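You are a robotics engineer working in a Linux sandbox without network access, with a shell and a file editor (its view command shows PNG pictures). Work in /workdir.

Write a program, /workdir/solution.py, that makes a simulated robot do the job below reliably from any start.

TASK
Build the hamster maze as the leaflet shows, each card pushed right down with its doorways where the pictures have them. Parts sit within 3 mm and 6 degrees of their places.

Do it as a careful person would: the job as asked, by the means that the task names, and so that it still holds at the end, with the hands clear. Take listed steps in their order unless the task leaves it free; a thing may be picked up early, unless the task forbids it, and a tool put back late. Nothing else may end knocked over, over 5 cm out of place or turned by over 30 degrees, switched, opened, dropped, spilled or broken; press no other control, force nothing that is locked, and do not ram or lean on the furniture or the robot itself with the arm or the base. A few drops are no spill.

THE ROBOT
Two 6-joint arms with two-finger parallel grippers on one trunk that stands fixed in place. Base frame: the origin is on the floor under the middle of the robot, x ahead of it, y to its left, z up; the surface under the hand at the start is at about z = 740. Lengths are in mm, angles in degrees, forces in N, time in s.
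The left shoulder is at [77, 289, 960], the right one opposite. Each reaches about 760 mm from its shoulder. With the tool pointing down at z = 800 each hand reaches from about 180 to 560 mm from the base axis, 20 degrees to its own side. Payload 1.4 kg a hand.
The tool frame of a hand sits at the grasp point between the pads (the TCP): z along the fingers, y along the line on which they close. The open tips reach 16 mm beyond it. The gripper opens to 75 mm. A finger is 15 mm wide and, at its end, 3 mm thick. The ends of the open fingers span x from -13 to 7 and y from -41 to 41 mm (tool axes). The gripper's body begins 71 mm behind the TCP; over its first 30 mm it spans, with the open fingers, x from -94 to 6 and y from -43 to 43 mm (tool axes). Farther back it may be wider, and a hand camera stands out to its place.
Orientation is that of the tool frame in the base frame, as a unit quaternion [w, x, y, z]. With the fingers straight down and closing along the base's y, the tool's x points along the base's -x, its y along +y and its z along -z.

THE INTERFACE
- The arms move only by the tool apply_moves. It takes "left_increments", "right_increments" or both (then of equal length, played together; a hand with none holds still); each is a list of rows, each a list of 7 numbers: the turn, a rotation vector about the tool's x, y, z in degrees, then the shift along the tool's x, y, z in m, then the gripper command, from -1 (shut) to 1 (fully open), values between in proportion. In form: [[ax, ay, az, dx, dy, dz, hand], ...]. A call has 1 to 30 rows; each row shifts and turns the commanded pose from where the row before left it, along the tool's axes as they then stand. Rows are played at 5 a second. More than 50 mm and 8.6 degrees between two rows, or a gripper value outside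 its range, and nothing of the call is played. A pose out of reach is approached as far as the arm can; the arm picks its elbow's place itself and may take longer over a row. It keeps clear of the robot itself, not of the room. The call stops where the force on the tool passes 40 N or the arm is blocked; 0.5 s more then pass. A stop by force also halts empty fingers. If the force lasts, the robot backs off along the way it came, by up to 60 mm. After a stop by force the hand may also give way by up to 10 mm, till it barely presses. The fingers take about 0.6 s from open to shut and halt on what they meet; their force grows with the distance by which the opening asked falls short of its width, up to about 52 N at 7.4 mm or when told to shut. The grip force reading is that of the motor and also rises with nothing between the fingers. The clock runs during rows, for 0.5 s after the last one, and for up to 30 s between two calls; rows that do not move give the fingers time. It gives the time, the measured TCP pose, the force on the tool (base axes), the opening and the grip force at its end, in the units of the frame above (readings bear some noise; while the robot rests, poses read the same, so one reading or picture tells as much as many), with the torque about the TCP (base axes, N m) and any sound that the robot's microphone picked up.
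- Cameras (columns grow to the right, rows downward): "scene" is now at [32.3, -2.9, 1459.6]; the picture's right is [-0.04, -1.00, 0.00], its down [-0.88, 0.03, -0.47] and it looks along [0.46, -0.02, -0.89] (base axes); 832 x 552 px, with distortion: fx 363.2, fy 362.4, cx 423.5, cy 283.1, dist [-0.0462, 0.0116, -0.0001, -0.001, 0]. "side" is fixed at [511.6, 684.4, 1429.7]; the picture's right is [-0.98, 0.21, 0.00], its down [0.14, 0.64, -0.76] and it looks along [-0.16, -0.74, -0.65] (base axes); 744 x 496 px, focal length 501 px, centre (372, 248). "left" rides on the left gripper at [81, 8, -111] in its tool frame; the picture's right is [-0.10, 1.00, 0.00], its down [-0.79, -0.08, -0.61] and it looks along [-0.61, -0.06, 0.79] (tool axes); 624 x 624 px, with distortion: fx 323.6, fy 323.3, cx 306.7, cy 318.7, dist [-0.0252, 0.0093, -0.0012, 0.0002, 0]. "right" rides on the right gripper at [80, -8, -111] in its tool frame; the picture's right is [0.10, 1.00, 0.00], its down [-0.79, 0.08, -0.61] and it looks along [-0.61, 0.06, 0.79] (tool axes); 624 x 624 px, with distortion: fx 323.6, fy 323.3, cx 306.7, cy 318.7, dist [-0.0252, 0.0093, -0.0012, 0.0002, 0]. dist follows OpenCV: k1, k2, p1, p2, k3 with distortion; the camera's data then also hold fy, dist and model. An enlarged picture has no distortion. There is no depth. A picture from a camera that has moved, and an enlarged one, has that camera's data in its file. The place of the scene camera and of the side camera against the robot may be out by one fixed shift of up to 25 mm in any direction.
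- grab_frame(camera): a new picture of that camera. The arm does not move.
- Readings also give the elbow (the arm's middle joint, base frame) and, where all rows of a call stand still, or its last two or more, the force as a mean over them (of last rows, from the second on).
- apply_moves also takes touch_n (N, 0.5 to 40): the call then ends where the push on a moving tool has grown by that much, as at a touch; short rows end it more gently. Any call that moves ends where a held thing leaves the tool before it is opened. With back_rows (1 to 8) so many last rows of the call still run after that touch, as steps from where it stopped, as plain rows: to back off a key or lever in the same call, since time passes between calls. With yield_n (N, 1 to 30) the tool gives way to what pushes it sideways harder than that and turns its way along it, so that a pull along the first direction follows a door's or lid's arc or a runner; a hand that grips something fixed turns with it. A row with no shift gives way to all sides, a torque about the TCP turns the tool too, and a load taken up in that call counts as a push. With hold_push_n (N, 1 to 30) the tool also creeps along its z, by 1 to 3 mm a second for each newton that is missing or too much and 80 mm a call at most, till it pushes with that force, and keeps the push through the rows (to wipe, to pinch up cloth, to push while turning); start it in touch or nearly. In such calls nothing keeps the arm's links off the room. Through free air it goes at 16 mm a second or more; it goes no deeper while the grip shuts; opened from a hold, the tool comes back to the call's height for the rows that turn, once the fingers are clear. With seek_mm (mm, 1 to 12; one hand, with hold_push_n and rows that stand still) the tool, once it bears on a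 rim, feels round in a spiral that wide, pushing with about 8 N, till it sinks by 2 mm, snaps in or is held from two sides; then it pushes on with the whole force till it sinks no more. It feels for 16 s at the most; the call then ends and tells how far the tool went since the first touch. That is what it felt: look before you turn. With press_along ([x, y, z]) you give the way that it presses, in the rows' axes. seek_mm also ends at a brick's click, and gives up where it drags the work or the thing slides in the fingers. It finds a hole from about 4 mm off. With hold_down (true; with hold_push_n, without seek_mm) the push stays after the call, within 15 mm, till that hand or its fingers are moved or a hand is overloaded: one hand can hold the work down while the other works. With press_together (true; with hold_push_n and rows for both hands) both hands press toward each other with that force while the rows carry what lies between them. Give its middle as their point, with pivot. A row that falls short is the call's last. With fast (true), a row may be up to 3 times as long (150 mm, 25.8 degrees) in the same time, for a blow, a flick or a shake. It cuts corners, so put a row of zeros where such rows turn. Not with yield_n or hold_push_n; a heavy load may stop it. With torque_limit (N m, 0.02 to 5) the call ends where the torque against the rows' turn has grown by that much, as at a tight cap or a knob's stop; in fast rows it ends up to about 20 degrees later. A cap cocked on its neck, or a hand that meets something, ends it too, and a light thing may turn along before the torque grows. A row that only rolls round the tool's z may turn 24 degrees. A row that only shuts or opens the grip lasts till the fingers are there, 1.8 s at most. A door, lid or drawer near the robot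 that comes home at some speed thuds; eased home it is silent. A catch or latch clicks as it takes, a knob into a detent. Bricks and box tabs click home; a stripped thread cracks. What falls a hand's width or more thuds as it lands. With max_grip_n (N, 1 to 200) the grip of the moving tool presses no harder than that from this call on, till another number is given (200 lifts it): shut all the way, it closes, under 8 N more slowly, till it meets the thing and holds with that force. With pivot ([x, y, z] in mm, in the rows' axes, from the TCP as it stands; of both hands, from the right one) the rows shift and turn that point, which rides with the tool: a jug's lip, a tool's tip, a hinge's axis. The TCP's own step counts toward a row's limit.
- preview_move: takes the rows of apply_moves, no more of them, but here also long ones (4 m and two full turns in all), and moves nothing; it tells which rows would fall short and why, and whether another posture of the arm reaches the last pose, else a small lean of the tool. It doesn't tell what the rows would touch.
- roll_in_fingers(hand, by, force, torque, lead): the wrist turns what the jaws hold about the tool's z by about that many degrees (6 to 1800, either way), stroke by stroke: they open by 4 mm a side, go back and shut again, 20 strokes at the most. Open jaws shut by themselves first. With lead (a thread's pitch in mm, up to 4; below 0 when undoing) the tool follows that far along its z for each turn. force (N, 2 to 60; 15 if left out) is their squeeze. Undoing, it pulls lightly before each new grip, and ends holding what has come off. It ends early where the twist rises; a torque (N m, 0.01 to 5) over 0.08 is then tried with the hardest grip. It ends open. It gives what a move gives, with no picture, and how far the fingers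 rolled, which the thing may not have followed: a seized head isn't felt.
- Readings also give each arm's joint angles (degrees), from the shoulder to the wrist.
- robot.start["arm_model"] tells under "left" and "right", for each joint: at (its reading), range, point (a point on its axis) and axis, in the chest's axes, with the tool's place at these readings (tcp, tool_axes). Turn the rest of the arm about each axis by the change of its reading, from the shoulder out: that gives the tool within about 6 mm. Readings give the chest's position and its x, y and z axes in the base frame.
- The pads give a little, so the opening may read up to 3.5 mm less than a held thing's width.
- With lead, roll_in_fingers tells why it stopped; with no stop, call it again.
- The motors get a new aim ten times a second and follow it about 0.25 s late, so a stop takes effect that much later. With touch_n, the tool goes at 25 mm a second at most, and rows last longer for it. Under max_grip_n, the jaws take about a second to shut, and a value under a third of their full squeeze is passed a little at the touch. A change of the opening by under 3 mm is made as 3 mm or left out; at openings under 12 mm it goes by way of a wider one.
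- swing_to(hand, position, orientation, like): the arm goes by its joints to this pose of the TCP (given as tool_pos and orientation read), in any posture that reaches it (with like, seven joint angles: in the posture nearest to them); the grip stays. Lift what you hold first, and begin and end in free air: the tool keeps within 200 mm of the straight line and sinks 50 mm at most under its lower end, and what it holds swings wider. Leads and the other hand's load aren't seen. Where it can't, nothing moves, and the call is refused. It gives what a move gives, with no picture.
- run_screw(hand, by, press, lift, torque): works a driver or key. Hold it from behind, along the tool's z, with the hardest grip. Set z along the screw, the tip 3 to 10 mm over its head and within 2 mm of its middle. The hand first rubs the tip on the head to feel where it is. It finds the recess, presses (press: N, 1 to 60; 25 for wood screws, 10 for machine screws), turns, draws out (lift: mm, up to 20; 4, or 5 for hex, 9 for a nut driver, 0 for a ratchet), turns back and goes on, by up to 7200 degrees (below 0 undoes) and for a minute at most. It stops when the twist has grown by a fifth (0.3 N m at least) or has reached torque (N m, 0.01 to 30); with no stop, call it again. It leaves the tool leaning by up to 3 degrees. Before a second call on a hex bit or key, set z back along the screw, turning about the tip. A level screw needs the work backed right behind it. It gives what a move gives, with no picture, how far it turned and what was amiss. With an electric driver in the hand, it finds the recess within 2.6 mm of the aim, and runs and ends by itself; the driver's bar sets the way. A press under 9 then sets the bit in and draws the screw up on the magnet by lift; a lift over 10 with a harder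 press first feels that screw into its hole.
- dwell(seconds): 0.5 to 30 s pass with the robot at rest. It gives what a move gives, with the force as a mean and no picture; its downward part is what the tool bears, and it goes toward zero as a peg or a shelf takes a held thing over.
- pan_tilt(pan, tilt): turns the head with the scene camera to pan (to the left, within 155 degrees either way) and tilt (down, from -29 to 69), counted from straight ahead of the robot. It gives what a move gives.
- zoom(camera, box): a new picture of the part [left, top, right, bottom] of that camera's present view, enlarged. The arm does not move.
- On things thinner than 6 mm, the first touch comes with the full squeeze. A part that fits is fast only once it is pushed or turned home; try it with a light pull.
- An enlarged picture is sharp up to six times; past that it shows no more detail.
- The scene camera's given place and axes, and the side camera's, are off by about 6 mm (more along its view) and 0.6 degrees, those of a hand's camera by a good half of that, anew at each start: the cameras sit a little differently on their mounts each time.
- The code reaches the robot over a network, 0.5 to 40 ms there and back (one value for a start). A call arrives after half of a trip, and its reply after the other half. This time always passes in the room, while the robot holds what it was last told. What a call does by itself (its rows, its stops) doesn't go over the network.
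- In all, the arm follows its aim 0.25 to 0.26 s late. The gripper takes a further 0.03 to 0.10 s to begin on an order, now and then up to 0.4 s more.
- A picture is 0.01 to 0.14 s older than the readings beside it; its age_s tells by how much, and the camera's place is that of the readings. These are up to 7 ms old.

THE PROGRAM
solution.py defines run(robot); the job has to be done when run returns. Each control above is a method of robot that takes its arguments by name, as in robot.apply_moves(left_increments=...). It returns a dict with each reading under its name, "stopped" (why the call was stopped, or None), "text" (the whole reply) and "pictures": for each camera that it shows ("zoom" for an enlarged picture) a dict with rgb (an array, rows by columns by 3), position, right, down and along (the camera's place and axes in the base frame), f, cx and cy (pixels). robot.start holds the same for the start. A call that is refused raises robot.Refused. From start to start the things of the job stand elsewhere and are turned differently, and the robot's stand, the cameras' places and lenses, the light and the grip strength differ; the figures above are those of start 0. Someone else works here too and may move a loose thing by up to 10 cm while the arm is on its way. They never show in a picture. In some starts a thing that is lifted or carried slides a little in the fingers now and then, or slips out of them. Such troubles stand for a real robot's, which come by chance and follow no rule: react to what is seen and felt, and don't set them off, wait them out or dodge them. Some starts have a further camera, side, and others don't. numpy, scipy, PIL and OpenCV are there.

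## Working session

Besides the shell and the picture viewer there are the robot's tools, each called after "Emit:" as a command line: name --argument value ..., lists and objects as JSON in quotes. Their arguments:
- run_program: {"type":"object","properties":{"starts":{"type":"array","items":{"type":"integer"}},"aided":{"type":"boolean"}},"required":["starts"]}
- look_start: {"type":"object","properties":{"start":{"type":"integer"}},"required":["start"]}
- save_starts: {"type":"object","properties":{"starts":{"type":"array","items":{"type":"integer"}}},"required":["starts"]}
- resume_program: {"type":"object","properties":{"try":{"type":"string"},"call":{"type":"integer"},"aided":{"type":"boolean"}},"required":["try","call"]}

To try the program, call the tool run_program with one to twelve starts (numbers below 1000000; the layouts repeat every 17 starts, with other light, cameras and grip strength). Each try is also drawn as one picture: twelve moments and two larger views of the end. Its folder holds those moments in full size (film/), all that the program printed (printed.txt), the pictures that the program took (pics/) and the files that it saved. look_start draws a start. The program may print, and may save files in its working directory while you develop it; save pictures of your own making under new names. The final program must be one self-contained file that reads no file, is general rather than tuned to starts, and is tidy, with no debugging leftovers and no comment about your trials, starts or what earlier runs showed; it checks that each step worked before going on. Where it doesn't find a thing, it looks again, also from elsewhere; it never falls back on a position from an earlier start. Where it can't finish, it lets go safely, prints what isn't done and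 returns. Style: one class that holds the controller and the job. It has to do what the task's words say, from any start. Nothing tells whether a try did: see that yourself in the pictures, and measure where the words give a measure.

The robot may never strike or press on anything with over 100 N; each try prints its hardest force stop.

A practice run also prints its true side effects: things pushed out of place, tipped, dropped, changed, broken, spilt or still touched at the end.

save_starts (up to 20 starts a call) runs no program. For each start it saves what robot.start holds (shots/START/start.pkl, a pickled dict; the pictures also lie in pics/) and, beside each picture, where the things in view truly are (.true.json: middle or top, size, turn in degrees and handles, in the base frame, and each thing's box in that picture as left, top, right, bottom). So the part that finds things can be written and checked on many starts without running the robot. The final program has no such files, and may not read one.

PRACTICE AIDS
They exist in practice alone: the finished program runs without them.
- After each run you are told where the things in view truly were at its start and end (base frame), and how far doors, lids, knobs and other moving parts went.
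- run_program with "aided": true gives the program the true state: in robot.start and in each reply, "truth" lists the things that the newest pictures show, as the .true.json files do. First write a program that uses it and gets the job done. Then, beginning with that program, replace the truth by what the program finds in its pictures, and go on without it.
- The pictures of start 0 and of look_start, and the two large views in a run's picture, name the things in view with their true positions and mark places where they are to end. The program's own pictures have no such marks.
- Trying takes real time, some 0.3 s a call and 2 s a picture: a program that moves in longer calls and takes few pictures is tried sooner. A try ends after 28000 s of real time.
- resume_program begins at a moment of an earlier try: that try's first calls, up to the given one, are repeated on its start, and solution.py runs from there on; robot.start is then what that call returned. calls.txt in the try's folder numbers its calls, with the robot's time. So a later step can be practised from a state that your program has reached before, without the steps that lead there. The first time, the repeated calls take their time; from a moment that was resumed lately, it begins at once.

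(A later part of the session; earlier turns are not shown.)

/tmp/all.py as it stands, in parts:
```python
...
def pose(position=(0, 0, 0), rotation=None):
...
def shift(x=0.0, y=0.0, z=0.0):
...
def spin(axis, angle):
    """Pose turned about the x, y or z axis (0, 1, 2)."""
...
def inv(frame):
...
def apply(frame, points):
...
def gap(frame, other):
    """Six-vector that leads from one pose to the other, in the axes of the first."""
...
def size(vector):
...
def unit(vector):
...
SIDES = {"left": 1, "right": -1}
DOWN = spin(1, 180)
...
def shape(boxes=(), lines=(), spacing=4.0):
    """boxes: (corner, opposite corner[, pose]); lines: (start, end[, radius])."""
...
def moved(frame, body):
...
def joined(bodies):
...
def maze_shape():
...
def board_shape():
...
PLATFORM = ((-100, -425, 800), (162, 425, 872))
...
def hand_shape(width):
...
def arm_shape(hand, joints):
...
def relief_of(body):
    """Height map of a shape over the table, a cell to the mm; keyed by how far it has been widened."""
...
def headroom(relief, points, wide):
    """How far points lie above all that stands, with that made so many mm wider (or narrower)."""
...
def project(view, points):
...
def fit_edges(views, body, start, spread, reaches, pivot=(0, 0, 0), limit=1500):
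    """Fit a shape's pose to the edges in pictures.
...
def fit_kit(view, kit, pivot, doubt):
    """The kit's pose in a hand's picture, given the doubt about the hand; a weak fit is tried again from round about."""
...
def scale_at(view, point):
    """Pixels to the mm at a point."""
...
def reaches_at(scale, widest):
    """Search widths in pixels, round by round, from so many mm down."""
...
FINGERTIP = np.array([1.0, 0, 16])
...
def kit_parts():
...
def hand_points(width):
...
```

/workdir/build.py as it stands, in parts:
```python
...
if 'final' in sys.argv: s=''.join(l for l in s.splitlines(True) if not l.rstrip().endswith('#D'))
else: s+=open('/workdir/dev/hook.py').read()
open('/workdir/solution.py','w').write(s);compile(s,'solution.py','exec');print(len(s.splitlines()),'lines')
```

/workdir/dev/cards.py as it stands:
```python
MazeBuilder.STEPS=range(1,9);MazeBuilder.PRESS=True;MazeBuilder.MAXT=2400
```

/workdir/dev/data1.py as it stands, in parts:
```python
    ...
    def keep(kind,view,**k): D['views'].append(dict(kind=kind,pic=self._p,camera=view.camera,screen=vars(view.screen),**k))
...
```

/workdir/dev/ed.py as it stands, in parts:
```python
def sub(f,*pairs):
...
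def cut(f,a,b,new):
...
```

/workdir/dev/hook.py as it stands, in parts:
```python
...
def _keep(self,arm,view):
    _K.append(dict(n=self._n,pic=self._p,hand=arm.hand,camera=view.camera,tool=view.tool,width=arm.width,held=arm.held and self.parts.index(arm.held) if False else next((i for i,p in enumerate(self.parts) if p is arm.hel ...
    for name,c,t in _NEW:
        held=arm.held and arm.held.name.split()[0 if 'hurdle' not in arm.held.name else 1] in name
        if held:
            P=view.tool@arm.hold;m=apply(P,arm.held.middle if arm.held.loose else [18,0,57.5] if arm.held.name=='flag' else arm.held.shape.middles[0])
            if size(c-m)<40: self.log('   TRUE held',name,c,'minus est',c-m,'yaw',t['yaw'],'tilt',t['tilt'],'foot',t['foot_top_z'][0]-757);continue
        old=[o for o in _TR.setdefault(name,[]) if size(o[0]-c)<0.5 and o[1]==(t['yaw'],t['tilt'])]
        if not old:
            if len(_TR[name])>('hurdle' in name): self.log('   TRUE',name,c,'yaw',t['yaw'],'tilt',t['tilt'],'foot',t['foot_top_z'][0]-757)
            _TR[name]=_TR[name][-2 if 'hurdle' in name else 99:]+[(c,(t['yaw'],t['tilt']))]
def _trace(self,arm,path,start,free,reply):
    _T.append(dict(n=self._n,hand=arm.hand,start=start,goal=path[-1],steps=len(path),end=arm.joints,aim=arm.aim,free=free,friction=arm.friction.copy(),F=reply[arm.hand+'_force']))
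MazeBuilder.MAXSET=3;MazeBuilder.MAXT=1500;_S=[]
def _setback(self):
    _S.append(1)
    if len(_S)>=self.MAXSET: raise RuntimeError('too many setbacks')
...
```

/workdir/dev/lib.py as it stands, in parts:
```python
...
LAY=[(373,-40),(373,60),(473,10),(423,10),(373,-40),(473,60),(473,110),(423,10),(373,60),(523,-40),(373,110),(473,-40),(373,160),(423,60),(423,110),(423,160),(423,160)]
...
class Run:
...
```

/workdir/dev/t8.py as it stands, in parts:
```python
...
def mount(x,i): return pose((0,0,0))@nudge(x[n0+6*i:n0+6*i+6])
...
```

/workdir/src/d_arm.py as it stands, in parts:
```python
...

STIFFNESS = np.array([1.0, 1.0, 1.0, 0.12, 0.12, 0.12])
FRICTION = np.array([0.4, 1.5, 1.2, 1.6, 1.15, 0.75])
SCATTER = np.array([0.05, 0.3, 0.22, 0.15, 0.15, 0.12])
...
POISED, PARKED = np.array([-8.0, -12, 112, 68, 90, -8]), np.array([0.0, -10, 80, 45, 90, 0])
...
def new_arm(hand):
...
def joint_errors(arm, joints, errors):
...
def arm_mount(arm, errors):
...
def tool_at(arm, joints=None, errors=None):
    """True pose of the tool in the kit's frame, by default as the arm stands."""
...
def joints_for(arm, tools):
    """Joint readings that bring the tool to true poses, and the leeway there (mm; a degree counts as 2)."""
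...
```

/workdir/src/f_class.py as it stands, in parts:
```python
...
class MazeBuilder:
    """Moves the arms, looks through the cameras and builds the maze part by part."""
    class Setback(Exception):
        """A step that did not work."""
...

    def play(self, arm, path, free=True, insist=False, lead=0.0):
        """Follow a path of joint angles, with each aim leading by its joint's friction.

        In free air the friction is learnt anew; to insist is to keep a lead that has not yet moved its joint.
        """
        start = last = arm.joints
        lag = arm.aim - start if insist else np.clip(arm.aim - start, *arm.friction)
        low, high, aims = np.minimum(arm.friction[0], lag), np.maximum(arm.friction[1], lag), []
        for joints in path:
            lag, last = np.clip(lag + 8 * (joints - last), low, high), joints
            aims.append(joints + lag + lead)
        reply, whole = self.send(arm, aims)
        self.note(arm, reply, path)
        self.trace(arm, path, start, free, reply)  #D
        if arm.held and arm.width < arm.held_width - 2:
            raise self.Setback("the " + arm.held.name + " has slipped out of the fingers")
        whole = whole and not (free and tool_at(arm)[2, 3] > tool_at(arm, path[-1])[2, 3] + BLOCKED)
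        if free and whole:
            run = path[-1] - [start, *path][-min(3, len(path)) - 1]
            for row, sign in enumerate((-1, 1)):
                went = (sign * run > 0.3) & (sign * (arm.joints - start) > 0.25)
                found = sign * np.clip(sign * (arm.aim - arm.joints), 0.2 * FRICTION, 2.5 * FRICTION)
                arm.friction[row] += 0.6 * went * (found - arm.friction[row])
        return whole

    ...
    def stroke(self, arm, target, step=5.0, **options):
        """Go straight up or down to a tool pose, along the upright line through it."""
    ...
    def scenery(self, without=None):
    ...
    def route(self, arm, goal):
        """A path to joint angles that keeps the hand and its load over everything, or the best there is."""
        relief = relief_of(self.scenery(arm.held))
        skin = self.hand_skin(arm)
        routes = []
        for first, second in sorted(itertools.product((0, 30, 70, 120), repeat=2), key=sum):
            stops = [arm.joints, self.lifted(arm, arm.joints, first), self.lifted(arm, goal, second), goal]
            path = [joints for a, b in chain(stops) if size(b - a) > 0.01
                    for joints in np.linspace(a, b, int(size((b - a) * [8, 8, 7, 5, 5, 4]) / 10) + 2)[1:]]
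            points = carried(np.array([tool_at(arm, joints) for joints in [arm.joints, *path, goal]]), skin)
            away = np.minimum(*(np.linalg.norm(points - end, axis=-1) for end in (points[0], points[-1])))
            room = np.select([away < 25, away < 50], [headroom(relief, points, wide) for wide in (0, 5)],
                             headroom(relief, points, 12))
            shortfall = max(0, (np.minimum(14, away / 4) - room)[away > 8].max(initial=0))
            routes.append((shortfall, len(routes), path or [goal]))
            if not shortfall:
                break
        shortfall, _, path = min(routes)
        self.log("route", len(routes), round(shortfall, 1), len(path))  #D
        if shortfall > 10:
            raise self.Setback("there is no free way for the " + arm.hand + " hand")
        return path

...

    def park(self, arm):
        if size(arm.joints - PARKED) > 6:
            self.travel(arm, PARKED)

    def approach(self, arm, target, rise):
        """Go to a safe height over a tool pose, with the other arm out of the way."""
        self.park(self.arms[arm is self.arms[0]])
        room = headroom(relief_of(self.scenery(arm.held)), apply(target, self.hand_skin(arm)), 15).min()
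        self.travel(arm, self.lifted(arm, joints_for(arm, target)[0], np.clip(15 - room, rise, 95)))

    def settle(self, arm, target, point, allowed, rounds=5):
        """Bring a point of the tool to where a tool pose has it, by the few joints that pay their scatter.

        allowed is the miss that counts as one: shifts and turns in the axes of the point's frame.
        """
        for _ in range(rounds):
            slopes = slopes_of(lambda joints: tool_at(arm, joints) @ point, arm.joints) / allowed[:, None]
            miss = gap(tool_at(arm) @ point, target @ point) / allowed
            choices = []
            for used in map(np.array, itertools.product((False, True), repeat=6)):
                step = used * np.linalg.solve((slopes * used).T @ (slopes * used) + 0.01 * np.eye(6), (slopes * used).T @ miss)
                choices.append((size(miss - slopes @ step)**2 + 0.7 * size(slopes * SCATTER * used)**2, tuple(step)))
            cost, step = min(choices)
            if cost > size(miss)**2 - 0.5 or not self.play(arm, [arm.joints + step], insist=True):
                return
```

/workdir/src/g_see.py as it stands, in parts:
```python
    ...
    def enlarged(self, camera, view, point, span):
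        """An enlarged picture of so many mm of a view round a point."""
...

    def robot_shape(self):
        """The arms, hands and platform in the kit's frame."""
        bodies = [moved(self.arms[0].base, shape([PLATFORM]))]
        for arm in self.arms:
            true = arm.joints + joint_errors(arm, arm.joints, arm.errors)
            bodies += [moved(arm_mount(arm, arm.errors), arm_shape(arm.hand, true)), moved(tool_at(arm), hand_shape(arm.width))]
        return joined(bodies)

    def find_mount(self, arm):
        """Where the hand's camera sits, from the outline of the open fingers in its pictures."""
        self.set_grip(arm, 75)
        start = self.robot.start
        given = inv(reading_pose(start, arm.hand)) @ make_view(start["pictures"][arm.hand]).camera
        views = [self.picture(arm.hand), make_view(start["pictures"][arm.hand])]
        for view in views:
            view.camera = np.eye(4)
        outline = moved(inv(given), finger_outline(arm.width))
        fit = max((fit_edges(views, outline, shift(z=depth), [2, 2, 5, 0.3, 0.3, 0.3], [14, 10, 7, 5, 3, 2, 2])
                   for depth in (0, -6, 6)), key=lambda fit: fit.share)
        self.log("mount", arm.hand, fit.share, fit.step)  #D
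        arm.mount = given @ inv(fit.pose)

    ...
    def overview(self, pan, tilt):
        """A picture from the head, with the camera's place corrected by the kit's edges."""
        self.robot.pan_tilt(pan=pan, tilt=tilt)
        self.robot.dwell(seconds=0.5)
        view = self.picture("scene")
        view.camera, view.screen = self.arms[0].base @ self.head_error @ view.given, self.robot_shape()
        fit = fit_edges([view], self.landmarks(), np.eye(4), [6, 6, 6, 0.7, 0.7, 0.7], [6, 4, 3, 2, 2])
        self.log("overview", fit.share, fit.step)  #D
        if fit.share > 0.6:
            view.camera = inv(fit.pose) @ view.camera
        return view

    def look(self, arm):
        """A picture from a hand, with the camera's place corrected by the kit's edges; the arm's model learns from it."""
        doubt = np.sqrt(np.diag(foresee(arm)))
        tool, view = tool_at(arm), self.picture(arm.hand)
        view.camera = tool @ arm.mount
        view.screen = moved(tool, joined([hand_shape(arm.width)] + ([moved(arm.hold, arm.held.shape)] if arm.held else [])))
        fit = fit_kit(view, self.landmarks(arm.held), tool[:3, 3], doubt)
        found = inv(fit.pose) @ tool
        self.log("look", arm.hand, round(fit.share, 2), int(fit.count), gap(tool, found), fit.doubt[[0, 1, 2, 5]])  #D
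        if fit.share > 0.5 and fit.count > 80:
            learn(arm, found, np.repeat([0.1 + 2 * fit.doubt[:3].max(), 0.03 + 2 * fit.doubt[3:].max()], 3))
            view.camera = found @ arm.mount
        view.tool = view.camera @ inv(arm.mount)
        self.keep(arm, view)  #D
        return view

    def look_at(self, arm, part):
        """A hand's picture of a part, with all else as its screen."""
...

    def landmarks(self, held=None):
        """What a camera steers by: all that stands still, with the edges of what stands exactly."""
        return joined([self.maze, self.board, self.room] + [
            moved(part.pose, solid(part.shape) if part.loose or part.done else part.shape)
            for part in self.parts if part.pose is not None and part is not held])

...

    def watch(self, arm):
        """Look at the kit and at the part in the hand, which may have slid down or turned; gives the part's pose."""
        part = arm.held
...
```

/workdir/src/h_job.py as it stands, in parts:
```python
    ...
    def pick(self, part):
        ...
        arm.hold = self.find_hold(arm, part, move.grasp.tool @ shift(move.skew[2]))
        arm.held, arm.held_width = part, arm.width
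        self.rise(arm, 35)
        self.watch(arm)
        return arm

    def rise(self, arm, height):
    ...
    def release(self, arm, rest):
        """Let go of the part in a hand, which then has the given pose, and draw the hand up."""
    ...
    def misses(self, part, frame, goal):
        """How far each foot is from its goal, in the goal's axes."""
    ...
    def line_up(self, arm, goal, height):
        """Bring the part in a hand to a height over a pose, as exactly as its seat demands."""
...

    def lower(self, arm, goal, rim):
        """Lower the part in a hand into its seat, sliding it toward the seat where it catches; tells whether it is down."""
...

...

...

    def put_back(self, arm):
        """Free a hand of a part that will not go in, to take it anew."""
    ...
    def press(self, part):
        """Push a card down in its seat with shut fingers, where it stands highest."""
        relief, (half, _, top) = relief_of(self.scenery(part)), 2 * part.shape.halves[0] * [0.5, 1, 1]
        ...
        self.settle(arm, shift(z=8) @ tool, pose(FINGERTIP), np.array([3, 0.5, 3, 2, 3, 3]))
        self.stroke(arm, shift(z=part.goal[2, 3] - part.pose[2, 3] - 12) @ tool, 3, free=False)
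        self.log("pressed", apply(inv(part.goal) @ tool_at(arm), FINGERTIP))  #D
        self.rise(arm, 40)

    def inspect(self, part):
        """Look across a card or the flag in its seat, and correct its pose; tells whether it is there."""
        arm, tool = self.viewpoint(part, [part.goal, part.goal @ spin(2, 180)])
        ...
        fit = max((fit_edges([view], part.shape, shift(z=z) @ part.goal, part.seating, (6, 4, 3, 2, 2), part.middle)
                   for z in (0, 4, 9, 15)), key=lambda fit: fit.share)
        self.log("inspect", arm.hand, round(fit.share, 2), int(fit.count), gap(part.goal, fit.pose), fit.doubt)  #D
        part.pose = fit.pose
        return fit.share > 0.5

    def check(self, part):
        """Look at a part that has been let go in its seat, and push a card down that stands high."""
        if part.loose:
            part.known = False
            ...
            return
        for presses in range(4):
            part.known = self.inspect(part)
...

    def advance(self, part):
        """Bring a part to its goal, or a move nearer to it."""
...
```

```bash
cd /workdir; cp -r src src_ctx5; cat > /tmp/e.py <<'EOF'
exec(open('dev/ed.py').read())
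sub('d_arm.py','STIFFNESS = np.array([1.0, 1.0, 1.0, 0.12, 0.12, 0.12])\n','')
sub('f_class.py',
'def play(self, arm, path, free=True, insist=False, lead=0.0):','def play(self, arm, path, free=True, insist=0.0):',
'''        In free air the friction is learnt anew; to insist is to keep a lead that has not yet moved its joint.
''','''        In free air the friction is learnt anew; insist is how much more of its lead a joint that lags may keep.
''',
'lag = arm.aim - start if insist else np.clip(arm.aim - start, *arm.friction)','lag = np.clip(arm.aim - start, arm.friction[0] - insist, arm.friction[1] + insist)',
'joints + lag + lead','joints + lag',
'[arm.joints + step], insist=True','[arm.joints + step], insist=4',
'relief = relief_of(self.scenery(arm.held))\n        skin','relief = relief_of(self.scenery())\n        skin',
'headroom(relief_of(self.scenery(arm.held)), apply','headroom(relief_of(self.scenery()), apply',
'''    def park(self, arm):''','''    def other(self, arm):
        return self.arms[arm is self.arms[0]]

    def park(self, arm):''',
'self.park(self.arms[arm is self.arms[0]])','self.park(self.other(arm))')
cut('g_see.py','    def robot_shape(','    def find_mount(','''    def robot_shape(self, without=None):
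        """The arms, hands and platform in the kit's frame."""
        bodies = [moved(self.arms[0].base, shape([PLATFORM]))]
        for arm in self.arms:
            if arm is not without:
                true = arm.joints + joint_errors(arm, arm.joints, arm.errors)
                bodies += [moved(arm_mount(arm, arm.errors), arm_shape(arm.hand, true)), moved(tool_at(arm), hand_shape(arm.width))]
        return joined(bodies)

    def loads(self):
        return joined([moved(tool_at(arm) @ arm.hold, arm.held.shape) for arm in self.arms if arm.held])

''')
sub('g_see.py',
'self.head_error @ view.given, self.robot_shape()','self.head_error @ view.given, joined([self.robot_shape(), self.loads()])',
'''        view.screen = moved(tool, joined([hand_shape(arm.width)] + ([moved(arm.hold, arm.held.shape)] if arm.held else [])))
        fit = fit_kit(view, self.landmarks(arm.held), tool[:3, 3], doubt)
''','''        view.screen = joined([moved(tool, hand_shape(arm.width)), self.robot_shape(arm), self.loads()])
        fit = fit_kit(view, self.landmarks(), tool[:3, 3], doubt)
''',
'def landmarks(self, held=None):','def landmarks(self):',
'if part.pose is not None and part is not held])','if part.pose is not None])')
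cut('g_see.py','    def watch(',None,'''    def lookout(self, arm, point):
        """Bring a free hand to where its camera sees a point from the hand's own side; tells whether it could."""
        side, relief = SIDES[arm.hand], relief_of(self.scenery())
        y = side * max(side * apply(arm.base, (0, 300 * side, 0))[1], side * point[1] + 320)
        for back, z in itertools.product((60, 140, 220, 0), (280, 330)):
            eye = np.array([point[0] - back, y, z])
            sight = unit(point - eye)
            aimed = spin(2, np.degrees(np.arctan2(sight[1], sight[0]))) @ spin(1, np.degrees(np.arcsin(-sight[2])) - 40)
            tool = pose(eye) @ aimed @ DOWN @ pose(-arm.mount[:3, 3])
            joints, leeway = joints_for(arm, tool)
            if leeway > 10 and headroom(relief, apply(tool, hand_points(arm.width)), 15).min() > 20:
                if size(joints - arm.joints) > 8:
                    self.travel(arm, joints)
                return True
        return False

    def side_view(self, arm):
        """An enlarged picture of the part in a hand: from the head, or from the other hand if it faces that way."""
        part, frame, other = arm.held, tool_at(arm) @ arm.hold, self.other(arm)
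        point = apply(frame, part.middle)
        if not part.loose and abs(frame[1, 1]) > 0.7 and self.lookout(other, point):
            camera, view, robot = other.hand, self.look(other), self.robot_shape(other)
            robot = joined([robot, moved(view.tool, hand_shape(other.width))])
        else:
            camera, view, robot = "scene", self.overview(3, 58), self.robot_shape()
        closer = self.enlarged(camera, view, point, 90 + 2 * part.feet.max())
        fit = fit_edges([closer], self.landmarks(), np.eye(4), [1.5] * 3 + [0.2] * 3, reaches_at(scale_at(closer, point), 3), point)
        self.log("side view", camera, round(fit.share, 2), int(fit.count), fit.step, fit.doubt[:3])  #D
        closer.camera, closer.screen = inv(fit.pose) @ closer.camera, joined([robot, self.scenery()])
        self.keep_side(closer)  #D
        return closer

    def watch(self, arm, closely=False):
        """Look at the kit and at the part in the hand, which may have slid down or turned; gives the part's pose.

        The hand's own camera sees that part end on, and so shows only a gross slide; closely adds a view from the side.
        """
        part = arm.held
        views = [self.look_at(arm, part)] + ([self.side_view(arm)] if closely else [])
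        tool = views[0].tool
        hanging = tool @ spin(1, np.degrees(np.arctan2(-tool[2, 0], -tool[2, 2])))
        body = moved(inv(hanging) @ tool @ arm.hold, part.shape)
        firm = [1, 0.3, 1, 0.5, 1, 0.5] if closely else [0.05, 0.3, 0.05, 0.4, 0.05, 0.4]
        still = fit_edges(views, body, hanging, firm, (5, 4, 3, 2, 2))
        starts = [(0, 0)] + list(itertools.product((-3, 3, 10), (-6, 0, 6))) * bool(closely and still.share < 0.8)
        slid = max((fit_edges(views, body, hanging @ shift(z=z) @ spin(1, pitch), [0.3 if part.loose else 3, 0.3, 4, 0.4, 6, 0.4],
                              (14, 10, 6, 4, 3, 2, 2)) for z, pitch in starts), key=lambda fit: fit.share)
        apart = np.abs(np.subtract(*(project(views[-1], apply(fit.pose, body.points)) for fit in (slid, still)))).max()
        has_slid = slid.share > still.share + (0.05 if closely else 0.15) and apart > 2.5 and slid.count > 25
        self.log("closely" if closely else "held", round(still.share, 2), int(still.count), still.step, "slid", round(slid.share, 2), int(slid.count), gap(hanging, slid.pose)[[0, 2, 4]], apart, "SLID" if has_slid else "")  #D
        if has_slid or still.share > 0.5 and (closely or not part.loose):
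            arm.hold = inv(tool) @ (slid if has_slid else still).pose @ inv(hanging) @ tool @ arm.hold
        self.truth(arm, tool)  #D
        return tool @ arm.hold
''')
sub('h_job.py','        arm.held, arm.held_width = part, arm.width\n','        arm.held, arm.held_width, part.pose = part, arm.width, None\n')
cut('h_job.py','    def lower(','    def put_back(','''    def sink(self, arm, hold, goal, rim=0.0, entry=np.zeros(3)):
        """Bring what has a pose in the tool's frame down to a goal, in short steps; gives the height at which it stops."""
        def way(z):
            return pose(entry * np.interp(z - rim, [-25, -8, -3], [0, -1.2, 1])) @ shift(z=z) @ goal @ inv(hold)

        height, stalls = (tool_at(arm) @ hold)[2, 3] - goal[2, 3], 0
        while stalls < 2 and height > 0.5:
            path = joints_for(arm, np.array([way(z) for z in np.linspace(height, max(height - 6.5, -4), 5)[1:]]))[0]
            self.play(arm, path, free=False, insist=0.6)
            before, height = height, (tool_at(arm) @ hold)[2, 3] - goal[2, 3]
            stalls = stalls + 1 if before - height < 2 else 0
            self.log("down", gap(goal, tool_at(arm) @ hold))  #D
        return height

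    def insert(self, arm, goal, rim):
        """Put the part in a hand into a seat and let go of it; tells whether it went in."""
        part = arm.held
        self.approach(arm, goal @ inv(arm.hold), max(45, rim + 20))
        self.watch(arm, closely=True)
        for aside in ((0, 0), (0, 0), (0, 0), (1, 0), (-1, 0), (0, 0.5), (0, -0.5)):
            aim = goal @ shift(*part.slack * aside)
            self.line_up(arm, pose(part.entry) @ aim, rim + 4)
            down = self.sink(arm, arm.hold, aim, rim, part.entry) < 1
            if down or self.misses(part, self.watch(arm, closely=True), goal)[:, 2].max() < 0.8 * rim - 1:
                self.log("IN", part.name, down)  #D
                self.release(arm, goal)
                return True
            self.log("CAUGHT", self.misses(part, tool_at(arm) @ arm.hold, goal)[[0, 3]].ravel())  #D
            self.stroke(arm, shift(z=rim + 12) @ goal @ inv(arm.hold), 4, free=False)
        return False

''')
sub('h_job.py','''        self.stroke(arm, shift(z=part.goal[2, 3] - part.pose[2, 3] - 12) @ tool, 3, free=False)
        self.log("pressed", apply(inv(part.goal) @ tool_at(arm), FINGERTIP))  #D
        self.rise(arm, 40)
''','''        tips = pose(FINGERTIP) @ pose(rotation=tool[:3, :3].T @ part.goal[:3, :3])
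        floor = shift(z=part.goal[2, 3] + top - 4 - (tool @ tips)[2, 3]) @ tool @ tips
        for aside in (0, 3, -3):
            high = self.sink(arm, tips, floor @ shift(aside)) - 2.5
            self.log("pressed", high)  #D
            if high < 1.5:
                break
        self.rise(arm, 40)
        return high
''',
'''        """Push a card down in its seat with shut fingers, where it stands highest."""''','''        """Push a card down in its seat with shut fingers, where it stands highest; gives how high it then feels."""''',
'for z in (0, 4, 9, 15)), key=lambda fit: fit.share)','for z in (0, 5, 10, 16, 22, 28, 35, 42)), key=lambda fit: fit.share - fit.pose[2, 3] / 200)',
'''        part.pose = fit.pose
        return fit.share > 0.5
''','''        part.pose = fit.pose
        if fit.share < 0.5:
            part.known = False
            raise self.Setback("the " + part.name + " is not in its seat")
        return fit.doubt[2]
''',
'''and correct its pose; tells whether it is there."""''','''and correct its pose; gives the doubt about its height."""''')
cut('h_job.py','        for presses in range(4):','    def advance(','''        doubt = self.inspect(part)
        part.done = self.misses(part, part.pose, part.goal)[:, 2].max() < (2.5 if part.name == "flag" else 1.5 - doubt)
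        for _ in range(3):
            if not part.done and part.name != "flag":
                felt = self.press(part)
                doubt = self.inspect(part)
                part.done = felt < 1.5 and self.misses(part, part.pose, part.goal)[:, 2].max() < 1.5 + 2 * doubt
        self.log("placed", part.done)  #D
        part.pose = part.goal if part.done else part.pose

''')
EOF
python3 /tmp/e.py
python3 - <<'EOF'
s=open('/workdir/dev/hook.py').read()
a=s.index("    for name,c,t in _NEW:");b=s.index("def _trace(")
s=s[:a]+'''    for name,c,t in _NEW:
        if any(a.held and a.held.name.split()[0 if 'hurdle' not in a.held.name else 1] in name and size(c-(tool_at(a)@a.hold)[:3,3])<90 for a in self.arms): continue
        old=[o for o in _TR.setdefault(name,[]) if np.abs(o[0]-c).max()<1.5 and abs(o[1][0]-t['yaw'])<2 and abs(o[1][1]-t['tilt'])<2]
        if not old:
            if len(_TR[name])>('hurdle' in name): self.log('   TRUE',name,c,'yaw',t['yaw'],'tilt',t['tilt'],'foot',t['foot_top_z'][0]-757)
            _TR[name]=_TR[name][-2 if 'hurdle' in name else 99:]+[(c,(t['yaw'],t['tilt']))]
def _truth(self,arm,tool):
    for name,c,t in _NEW:
        if arm.held.name.split()[0 if 'hurdle' not in arm.held.name else 1] in name:
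            P=tool@arm.hold;m=apply(P,arm.held.middle if arm.held.loose else [18,0,57.5] if arm.held.name=='flag' else arm.held.shape.middles[0])
            if size(c-m)<40: self.log('   TRUE held minus est',c-m,'tilt',t['tilt'],'est',np.degrees(np.arccos(P[2,2].clip(-1,1))))
def _keep_side(self,view): _K.append(dict(_K[-1],n=self._n,pic=self._p,camera=view.camera,side=True,screen=vars(view.screen),frame=[tool_at(a)@a.hold for a in self.arms if a.held][0],part=[i for i,p in enumerate(self.parts) if any(a.held is p for a in self.arms)][0]))
MazeBuilder.truth=_truth;MazeBuilder.keep_side=_keep_side
'''+s[b:]
open('/workdir/dev/hook.py','w').write(s)
EOF
echo "MazeBuilder.STEPS=range(1,9);MazeBuilder.MAXT=2400" > dev/cards.py
cat > dev/t43.py <<'EOF'
exec(open('/workdir/dev/lib.py').read())
R=Run('runs/020_start1');M={k['hand']:k['mount'] for k in R.K};print(M)
class B(MazeBuilder):
    def __init__(s):
        s.arms=[new_arm(h) for h in SIDES];s.parts=kit_parts();s.maze,s.board,s.room=maze_shape(),board_shape(),shape()
    def travel(s,arm,j): s.j=j
for n,(x,y) in enumerate(LAY):
    b=B();o=''
    for a in b.arms:
        a.base=shift(-x,-y,-757);a.mount=M[a.hand];a.joints=PARKED
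        for yy in(62,-62):
            ok=b.lookout(a,np.array([0,yy,110.]));o+=' %s'%(b.j.round().astype(int) if ok else None)
    print(n,o)
EOF
python3 dev/t43.py | tail -17; python3 dev/mk.py dev/cards.py
```

```text
0  [ 15   0 112  62  79 -64] [ 22   0 110  61  75 -58] [ 22   1 110  62  79 -57] [ -4  -2 113  67  78 -83]
1  [ -6  -1 113  67  78 -85] [ 20   1 111  61  79 -59] [ 21  -2 111  61  74 -60] [ 18   0 112  62  79 -61]
2  [  3  20  88  68  78 -76] [ 17  22  84  66  77 -63] [ 16  20  86  67  76 -64] [  5  19  88  68  78 -74]
3  [  4   9 102  65  78 -75] [ 19  11  98  63  77 -60] [ 18  10  99  63  76 -62] [  6   8 102  65  78 -73]
4  [ 15   0 112  62  79 -64] [ 22   0 110  61  75 -58] [ 22   1 110  62  79 -57] [ -4  -2 113  67  78 -83]
5  [ -5  21  87  70  78 -84] [ 15  22  85  67  79 -64] [ 15  19  86  67  73 -66] [ 13  21  86  67  79 -66]
6  [-12  23  84  73  78 -92] [  7  20  88  68  78 -72] [ 15  19  86  67  71 -67] [ 16  21  85  67  77 -64]
7  [  4   9 102  65  78 -75] [ 19  11  98  63  77 -60] [ 18  10  99  63  76 -62] [  6   8 102  65  78 -73]
8  [ -6  -1 113  67  78 -85] [ 20   1 111  61  79 -59] [ 21  -2 111  61  74 -60] [ 18   0 112  62  79 -61]
9  [ 10  33  69  73  78 -69] [ 15  33  67  73  74 -66] [ 14  34  67  73  79 -65] [ -2  31  71  76  78 -82]
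10  [-17   2 110  69  78 -96] [ 10  -1 113  63  78 -69] [ 20  -3 111  62  72 -61] [ 21   0 111  61  78 -58]
11  [ 11  21  87  67  78 -68] [ 16  21  85  66  74 -64] [ 16  22  85  67  79 -63] [ -3  20  88  70  78 -82]
12  [ -26    6  105   72   78 -106] [ -1  -1 113  66  78 -80] [ 20  -3 111  62  70 -62] [ 21  -1 111  61  75 -59]
13  [ -5  10 101  68  78 -84] [ 17  11  99  63  79 -62] [ 18   9 100  63  74 -63] [ 15  10 100  64  79 -64]
14  [-14  12  98  70  78 -93] [  8   9 102  65  78 -71] [ 17   8 100  63  71 -64] [ 18  10  99  63  77 -61]
15  [ -22   16   93   73   78 -102] [ -1   9 102  66  78 -80] [ 17   7 100  63  70 -65] [ 18   9  99  63  75 -63]
16  [ -22   16   93   73   78 -102] [ -1   9 102  66  78 -80] [ 17   7 100  63  70 -65] [ 18   9  99  63  75 -63]
1773 lines
```

Emit:
run_program --starts '[2,6,1,5]' --aided true

```text
start 2: the program ran to its end; ended at 665 s after 445 calls; force stops 0; side effects: none; picture: runs/021_start2/film.png
truly, at the start (base frame, mm): striped hurdle middle [315.0, 241.0, 762.0], turned 17.0 degrees; striped hurdle middle [541.0, 393.0, 766.0], turned -129.0 degrees; purple treat cup middle [481.0, 395.0, 768.0], turned 69.0 degrees; blue maze card middle [488.0, 200.0, 785.0], turned 0.0 degrees; yellow maze card middle [488.0, 262.0, 785.0], turned 0.0 degrees; pink maze card middle [508.0, -222.0, 785.0], turned 0.0 degrees; white maze card middle [508.0, -274.0, 785.0], turned 0.0 degrees; orange maze card middle [508.0, -170.0, 785.0], turned 0.0 degrees; green start gate middle [548.0, -335.0, 795.0], turned -90.0 degrees; red goal gate middle [473.0, -335.0, 795.0], turned -90.0 degrees; black maze flag middle [573.0, 337.0, 814.0], turned -90.0 degrees; maze base middle [473.0, 10.0, 788.0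], turned -90.0 degrees; hamster maze kit board middle [473.0, 10.0, 758.0], turned -90.0 degrees
truly, at the end (base frame, mm): striped hurdle middle [314.0, 241.0, 761.0], turned 15.0 degrees; striped hurdle middle [541.0, 393.0, 766.0], turned -129.0 degrees; purple treat cup middle [481.0, 395.0, 768.0], turned 69.0 degrees; blue maze card middle [442.0, 10.0, 791.0], turned -90.0 degrees; yellow maze card middle [504.0, 10.0, 791.0], turned -90.0 degrees; pink maze card middle [473.0, 73.0, 791.0], turned 0.0 degrees; white maze card middle [472.0, 10.0, 791.0], turned 0.0 degrees; orange maze card middle [472.0, -52.0, 791.0], turned 0.0 degrees; green start gate middle [375.0, 103.0, 801.0], turned -90.0 degrees; red goal gate middle [572.0, -83.0, 801.0], turned -90.0 degrees; black maze flag middle [585.0, -39.0, 820.0], turned -68.0 degrees
real 1012 cpu 64 {'apply_moves': 760, 'grab_frame': 106, 'pan_tilt': 20, 'dwell': 16, 'zoom': 13}

start 6: the program ran to its end; ended at 656 s after 452 calls; force stops 0; side effects: none; picture: runs/021_start6/film.png
truly, at the start (base frame, mm): striped hurdle middle [455.0, 425.0, 766.0], turned -56.0 degrees; striped hurdle middle [492.0, 491.0, 766.0], turned 157.0 degrees; purple treat cup middle [300.0, 469.0, 755.0], turned 88.0 degrees; blue maze card middle [488.0, 300.0, 785.0], turned 0.0 degrees; yellow maze card middle [488.0, 362.0, 785.0], turned 0.0 degrees; pink maze card middle [508.0, -122.0, 785.0], turned 0.0 degrees; white maze card middle [508.0, -174.0, 785.0], turned 0.0 degrees; orange maze card middle [508.0, -70.0, 785.0], turned 0.0 degrees; green start gate middle [548.0, -235.0, 795.0], turned -90.0 degrees; red goal gate middle [473.0, -235.0, 795.0], turned -90.0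 degrees; black maze flag middle [573.0, 437.0, 814.0], turned -90.0 degrees
truly, at the end (base frame, mm): striped hurdle middle [455.0, 425.0, 766.0], turned -56.0 degrees; striped hurdle middle [492.0, 490.0, 766.0], turned 157.0 degrees; purple treat cup middle [300.0, 469.0, 755.0], turned 88.0 degrees; blue maze card middle [441.0, 110.0, 791.0], turned -90.0 degrees; yellow maze card middle [503.0, 110.0, 791.0], turned -90.0 degrees; pink maze card middle [472.0, 172.0, 791.0], turned 0.0 degrees; white maze card middle [472.0, 110.0, 791.0], turned 0.0 degrees; orange maze card middle [472.0, 48.0, 791.0], turned 0.0 degrees; green start gate middle [374.0, 204.0, 801.0], turned -90.0 degrees; red goal gate middle [570.0, 17.0, 801.0], turned -90.0 degrees; black maze flag middle [582.0, 61.0, 820.0], turned -75.0 degrees
real 1035 cpu 69 {'apply_moves': 764, 'grab_frame': 115, 'pan_tilt': 22, 'dwell': 14, 'zoom': 17}

start 1: the program ran to its end; ended at 784 s after 592 calls; force stops 0; side effects: none; picture: runs/021_start1/film.png
truly, at the start (base frame, mm): striped hurdle middle [361.0, 447.0, 766.0], turned -127.0 degrees; striped hurdle middle [499.0, 442.0, 766.0], turned 37.0 degrees; purple treat cup middle [424.0, 406.0, 768.0], turned 125.0 degrees; blue maze card middle [388.0, 250.0, 785.0], turned 0.0 degrees; yellow maze card middle [388.0, 312.0, 785.0], turned 0.0 degrees; pink maze card middle [408.0, -172.0, 785.0], turned 0.0 degrees; white maze card middle [408.0, -224.0, 785.0], turned 0.0 degrees; orange maze card middle [408.0, -120.0, 785.0], turned 0.0 degrees; green start gate middle [448.0, -285.0, 795.0], turned -90.0 degrees; red goal gate middle [373.0, -285.0, 795.0], turned -90.0 degrees; black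 maze flag middle [473.0, 386.0, 814.0], turned -90.0 degrees; maze base middle [373.0, 60.0, 788.0], turned -90.0 degrees; hamster maze kit board middle [373.0, 60.0, 758.0], turned -90.0 degrees
truly, at the end (base frame, mm): striped hurdle middle [361.0, 447.0, 766.0], turned -127.0 degrees; striped hurdle middle [499.0, 442.0, 766.0], turned 37.0 degrees; purple treat cup middle [424.0, 406.0, 768.0], turned 124.0 degrees; blue maze card middle [342.0, 60.0, 791.0], turned -90.0 degrees; yellow maze card middle [404.0, 60.0, 791.0], turned -90.0 degrees; pink maze card middle [374.0, 122.0, 791.0], turned 0.0 degrees; white maze card middle [373.0, 60.0, 791.0], turned 0.0 degrees; orange maze card middle [373.0, -2.0, 791.0], turned 0.0 degrees; green start gate middle [276.0, 154.0, 801.0], turned -90.0 degrees; red goal gate middle [472.0, -33.0, 801.0], turned -90.0 degrees; black maze flag middle [478.0, 11.0, 820.0], turned -91.0 degrees
real 1311 cpu 99 {'apply_moves': 943, 'grab_frame': 143, 'pan_tilt': 39, 'dwell': 20, 'zoom': 26}

start 5: the program ran to its end; ended at 774 s after 508 calls; force stops 0; side effects: none; picture: runs/021_start5/film.png
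truly, at the start (base frame, mm): striped hurdle middle [635.0, 414.0, 746.0], turned 89.0 degrees; striped hurdle middle [426.0, 378.0, 766.0], turned -172.0 degrees; purple treat cup middle [561.0, 470.0, 751.0], turned -175.0 degrees; blue maze card middle [488.0, 250.0, 785.0], turned 0.0 degrees; yellow maze card middle [488.0, 312.0, 785.0], turned 0.0 degrees; pink maze card middle [508.0, -172.0, 785.0], turned 0.0 degrees; white maze card middle [508.0, -224.0, 785.0], turned 0.0 degrees; orange maze card middle [508.0, -120.0, 785.0], turned 0.0 degrees; green start gate middle [548.0, -285.0, 795.0], turned -90.0 degrees; red goal gate middle [473.0, -285.0, 795.0], turned -90.0 degrees; black maze flag middle [573.0, 387.0, 814.0], turned -90.0 degrees
truly, at the end (base frame, mm): striped hurdle middle [635.0, 414.0, 746.0], turned 89.0 degrees; striped hurdle middle [426.0, 378.0, 766.0], turned -173.0 degrees; purple treat cup middle [561.0, 470.0, 751.0], turned -175.0 degrees; blue maze card middle [443.0, 60.0, 791.0], turned -90.0 degrees; yellow maze card middle [505.0, 60.0, 791.0], turned -90.0 degrees; pink maze card middle [474.0, 122.0, 791.0], turned 0.0 degrees; white maze card middle [474.0, 60.0, 791.0], turned 0.0 degrees; orange maze card middle [474.0, -2.0, 791.0], turned 0.0 degrees; green start gate middle [375.0, 153.0, 801.0], turned -90.0 degrees; red goal gate middle [572.0, -32.0, 801.0], turned -90.0 degrees; black maze flag middle [580.0, 10.0, 820.0], turned -84.0 degrees
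real 1186 cpu 82 {'apply_moves': 880, 'grab_frame': 122, 'pan_tilt': 25, 'dwell': 20, 'zoom': 20}
```

```bash
cd /workdir; for s in 2 6 1 5; do echo "== $s"; ./L $s | grep "PICK\|hover\|CAUGHT\| IN \|placed\|pressed\|SETB\|SLID\|inspect" | awk '{ if ($2=="PICK") printf "\n%s %s %s %s|", $1, $3, $4, $5; else if ($2=="hover") printf " h"; else if ($2=="CAUGHT") printf " CAUGHT[%s %s %s,%s %s]", substr($3,2),$4,$5,$7,$8; else if ($2=="IN") printf " IN-%s", $NF; else if ($2=="pressed") printf " pressed %s", $3; else if ($2=="inspect") printf " insp(%s z=%s)", $4, $8; else if ($NF=="SLID") printf " SLID-%s", $2; else printf " %s %s", $2, $3 }'; echo; done; ./L 2 | awk '/PICK flag/{f=1} f' | grep -v "route\|look \|down" | cut -c1-170
```

```text
== 2

17 blue card left| SLID-closely h h IN-True insp(0.94 z=-0.2) placed True
59 yellow card left| h h IN-True insp(0.93 z=-0.06) placed True
103 pink card right| h h IN-True insp(0.83 z=-0.11) placed True
152 white card right| h h IN-True insp(0.77 z=0.12) placed True
193 orange card right| h IN-True insp(0.88 z=0.4) placed True
228 green gate right| h IN-True insp(0.94 z=1.2) pressed -0.49 insp(1.0 z=0.71) placed True
285 red gate right| h h h IN-True insp(0.7 z=-0.13) placed True
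339 flag left 9.9| h h IN-True insp(0.79 z=4.38) placed False
382 flag left 10.0| h h SLID-closely CAUGHT[3.22 5.23 31.87,5.23 31.87]] h IN-False insp(0.83 z=0.48) placed True
== 6

17 blue card left| h h h IN-True insp(0.93 z=-0.41) placed True
75 yellow card left| h IN-True insp(0.95 z=-0.22) placed True
111 pink card left| h IN-True insp(0.89 z=0.14) placed True
152 white card right| h h CAUGHT[2.43 2.81 53.13,2.5 54.89]] h h h IN-True insp(0.89 z=-0.1) placed True
209 orange card right| h h h CAUGHT[1.58 0.62 46.66,1.67 52.85]] h h IN-True insp(0.92 z=0.32) pressed 0.04 insp(0.89 z=0.28) placed True
281 green gate right| SLID-closely h IN-False insp(0.94 z=1.12) pressed -1.18 insp(1.0 z=0.69) placed True
346 red gate right| h h h CAUGHT[-1.6 2.89 47.72,2.83 46.83]] h IN-True insp(0.93 z=-0.27) placed True
412 flag left 10.1| h h IN-True insp(0.83 z=1.2) placed True
== 1

18 blue card left| h h IN-False insp(0.92 z=-0.33) placed True
64 yellow card left| h h IN-True insp(0.91 z=-0.22) placed True
103 pink card right| h h h CAUGHT[0.16 2.88 53.74,3.25 53.86]] h h CAUGHT[0.59 3.7 53.66,4.99 54.08]] h h h CAUGHT[1.02 1.68 52.67,2.66 53.9]] h IN-True insp(0.91 z=0.25) placed True
207 white card right| h h h CAUGHT[0.97 2.42 53.55,3.12 54.23]] h IN-True insp(0.88 z=0.11) placed True
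273 orange card right| h h IN-True insp(0.86 z=0.13) placed True
317 green gate right| h h h IN-True insp(0.97 z=0.84) pressed -0.15 insp(0.95 z=3.52) placed True
392 red gate right| SETBACK the SETBACK the SLID-closely h h h IN-True insp(0.91 z=-0.36) pressed 1.51 pressed 1.6 pressed 1.38 insp(0.86 z=-0.4) placed True
490 flag left 4.6| h h CAUGHT[-1.94 -0.14 23.98,-0.14 23.98]] h h h CAUGHT[-1.6 -2.65 23.91,-2.65 23.91]] h h h IN-True insp(0.99 z=-0.44) placed True
== 5

18 blue card left| h IN-True insp(0.95 z=-0.27) placed True
59 yellow card left| h IN-True insp(0.95 z=-0.11) placed True
98 pink card right| h h h IN-True insp(0.9 z=-0.14) placed True
151 white card right| h h IN-True insp(0.91 z=0.56) pressed 0.94 insp(0.9 z=0.48) placed True
211 orange card right| h IN-True insp(0.9 z=0.49) placed True
253 green gate right| SLID-held SLID-closely h h h IN-True insp(0.88 z=0.2) placed True
318 red gate right| h IN-True insp(1.0 z=10.26) pressed 5.25 pressed 5.22 pressed 4.88 insp(0.67 z=0.63) pressed 5.61 pressed -6.02 insp(0.68 z=0.28) placed True
400 flag left 9.3| h h CAUGHT[-1.04 2.62 24.92,2.62 24.92]] h h CAUGHT[0.31 4.07 25.79,4.07 25.79]] h h CAUGHT[0.49 1.16 24.49,1.16 24.49]] h h CAUGHT[3.79 3.69 25.6,3.69 25.6]] h IN-True insp(0.84 z=0.61) placed True
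 339 PICK flag left 9.9 width 8 gape 22 (0, 0, 0) [0.45 -0.54 -0.71] [93.64 352.58 97.31]
 343 standing 0.95 75 [-0.07 0.08 0.04 0.4 0. -0.01] [0.37 0.27 0.17 0.21 0.1 0.19]
 345 standing 0.98 76 [-0.24 -0.1 -0.04 0.37 0. -0.02] [0.44 0.31 0.16 0.2 0.1 0.2]
 347 standing 0.96 69 [-0.13 -0. -0.06 0.43 0. -0.] [0.51 0.37 0.15 0.2 0.1 0.2]
 352 at grasp [-1.31 2.58 1.06 0.35 -2.23 0.34]
 353 width 7.0
 354 TRUE black maze flag [108. 328. 57.] yaw -70.0 tilt 1 foot 0.0
 354 gripped 0.95 39 [-0.61 0.24 -0. -0.52 -0. -0.02] [-1.06 0.05 1.54 0.31 -3.09 0.21]
 356 held 0.96 52 [-0. 0.01 0. -0.12 -0. -0.] slid 0.96 52 [-0.13 0. -0.29] 1.0 
 356 TRUE held minus est [6.15 -0.44 -1.02] tilt 2 est 1.36
 356 PLACE 6.1 [104.5 -30. 6.] [0. 0. 1.] True
 361 overview 0.83 [-0.23 0.13 0.52 0.06 -0.11 0.02]
 362 side view scene 0.81 325 [-0.23 0.19 0.57 -0.04 -0. -0.05] [0.32 0.12 0.35]
 362 closely 0.84 101 [-0.41 0.03 -0.09 -0.02 0.43 -0.02] slid 0.86 100 [-0.53 -3.22 0.53] 7.5 
 362 TRUE held minus est [6.67 1.36 -0.11] tilt 0 est 0.4
 366 held 1.0 46 [-0. 0.02 -0. 0.04 -0. -0.01] slid 1.0 46 [-0.39 -0.01 -0.71] 2.55 
 366 TRUE held minus est [6.26 1.29 0.88] tilt 0 est 0.28
 366 hover [1.56 -1.57 36.54 1.56 -1.57 36.54]
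 372 held 1.0 42 [-0. 0.01 -0. 0.01 -0. -0.] slid 1.0 42 [-0.42 -0.01 -1.05] 3.53 
 372 TRUE held minus est [6.05 1.12 0.53] tilt 0 est 0.22
 372 hover [-0.86 0.86 26.96 -0.86 0.86 26.96]
 376 IN flag True
 382 TRUE black maze flag [112. -48. 63.] yaw -69.0 tilt 1 foot 5.0
 382 inspect right 0.79 46 [0.44 0.35 4.38 -0.02 1.38 0.68] [0.18 1.78 0.59 1.97 0.38 4.36]
 382 placed False
 382 PICK flag left 10.0 width 8 gape 22 (0, 0, 0) [0.46 -0.52 -0.72] [98.45 -25.28 107.85]
 386 standing 0.68 47 [-0.65 0.26 0. -0.83 -0. -0.] [0.53 0.41 0.2 0.31 0.1 0.2]
 390 standing 0.69 44 [-0.23 0.14 0. -0.58 -0. -0.] [0.53 0.42 0.2 0.34 0.1 0.2]
 395 standing 0.74 42 [-0.22 0.14 0. -0.15 -0. -0.] [0.55 0.41 0.2 0.35 0.1 0.2]
 396 at grasp [1.17 0.09 0.25 0.17 0.03 -0.14]
 397 width 7.0
 398 gripped 1.0 24 [0.17 -0. -0. -0.02 -0. 0.] [0.5 0.08 0.72 0.62 -0.29 0.51]
 400 held 1.0 38 [-0. 0.07 0. -0.08 -0. -0.02] slid 1.0 39 [-0.52 -0. -1.76] 5.54 
 400 TRUE held minus est [5.94 1.62 -4.39] tilt 2 est 1.93
 400 PLACE 5.7 [104.5 -30. 6.] [0. 0. 1.] True
 405 overview 0.83 [-0.25 0.05 0.33 0.06 -0.12 0.03]
 406 side view scene 0.8 392 [-0. -0.08 0.19 0. -0.07 -0.02] [0.29 0.11 0.32]
 406 closely 0.87 102 [0.22 -0.04 0.04 0.01 -0.13 0.01] slid 0.87 102 [0.24 -0.96 -0.17] 2.24 
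 406 TRUE held minus est [6.08 1. -3.89] tilt 1 est 1.22
 413 held 1.0 44 [-0. -0.01 -0. 0.04 -0. 0.] slid 1.0 45 [-0.46 -0.03 -1.36] 4.41 
 413 TRUE held minus est [6.7 1.08 -4.36] tilt 1 est 0.47
 413 hover [1.53 -0.04 33.73 1.53 -0.04 33.73]
 415 held 1.0 43 [-0. 0.01 -0. 0.02 -0. -0.] slid 1.0 44 [-0.47 -0.03 -1.64] 5.19 
 415 TRUE held minus est [6.67 0.93 -3.84] tilt 0 est 0.3
 415 hover [0.23 0.62 32.25 0.23 0.62 32.25]
 422 overview 0.83 [-0.1 0.13 0.14 0.03 -0.11 0.02]
 423 side view scene 0.83 459 [-0.16 -0.19 0.34 0.02 -0.14 -0.02] [0.25 0.07 0.28]
 423 closely 0.8 80 [-0.16 0.05 -0.34 -0.07 -0.05 -0.06] slid 0.86 85 [-0.17 -4.43 0.05] 8.63 SLID
 423 TRUE held minus est [6.94 0.74 -7.97] tilt 1 est 1.25
 423 CAUGHT [3.22 5.23 31.87 3.22 5.23 31.87]
 426 held 1.0 41 [-0. -0. -0. 0.03 -0. 0.] slid 1.0 42 [-0.33 -0.01 -1.22] 3.57 
 426 TRUE held minus est [6. 1.81 -8.58] tilt 1 est 0.4
 426 hover [-0.2 0.94 32.08 -0.2 0.94 32.08]
 437 overview 0.82 [0.08 -0.02 0.12 0.05 -0.12 0.02]
 438 side view scene 0.79 476 [0.07 -0.13 0.53 0.02 0.01 -0.05] [0.23 0.05 0.27]
 438 closely 0.76 45 [-0.83 -0.05 -0.23 0.01 0.1 -0.01] slid 0.76 44 [-1.24 -0.48 0.69] 1.43 
 438 TRUE held minus est [6.29 1.5 -9.75] tilt 0 est 0.24
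 438 IN flag False
 444 inspect right 0.83 47 [0.53 0.38 0.48 -0.11 1.22 1.09] [0.18 1.81 0.59 1.97 0.38 4.4]
 444 placed True
```

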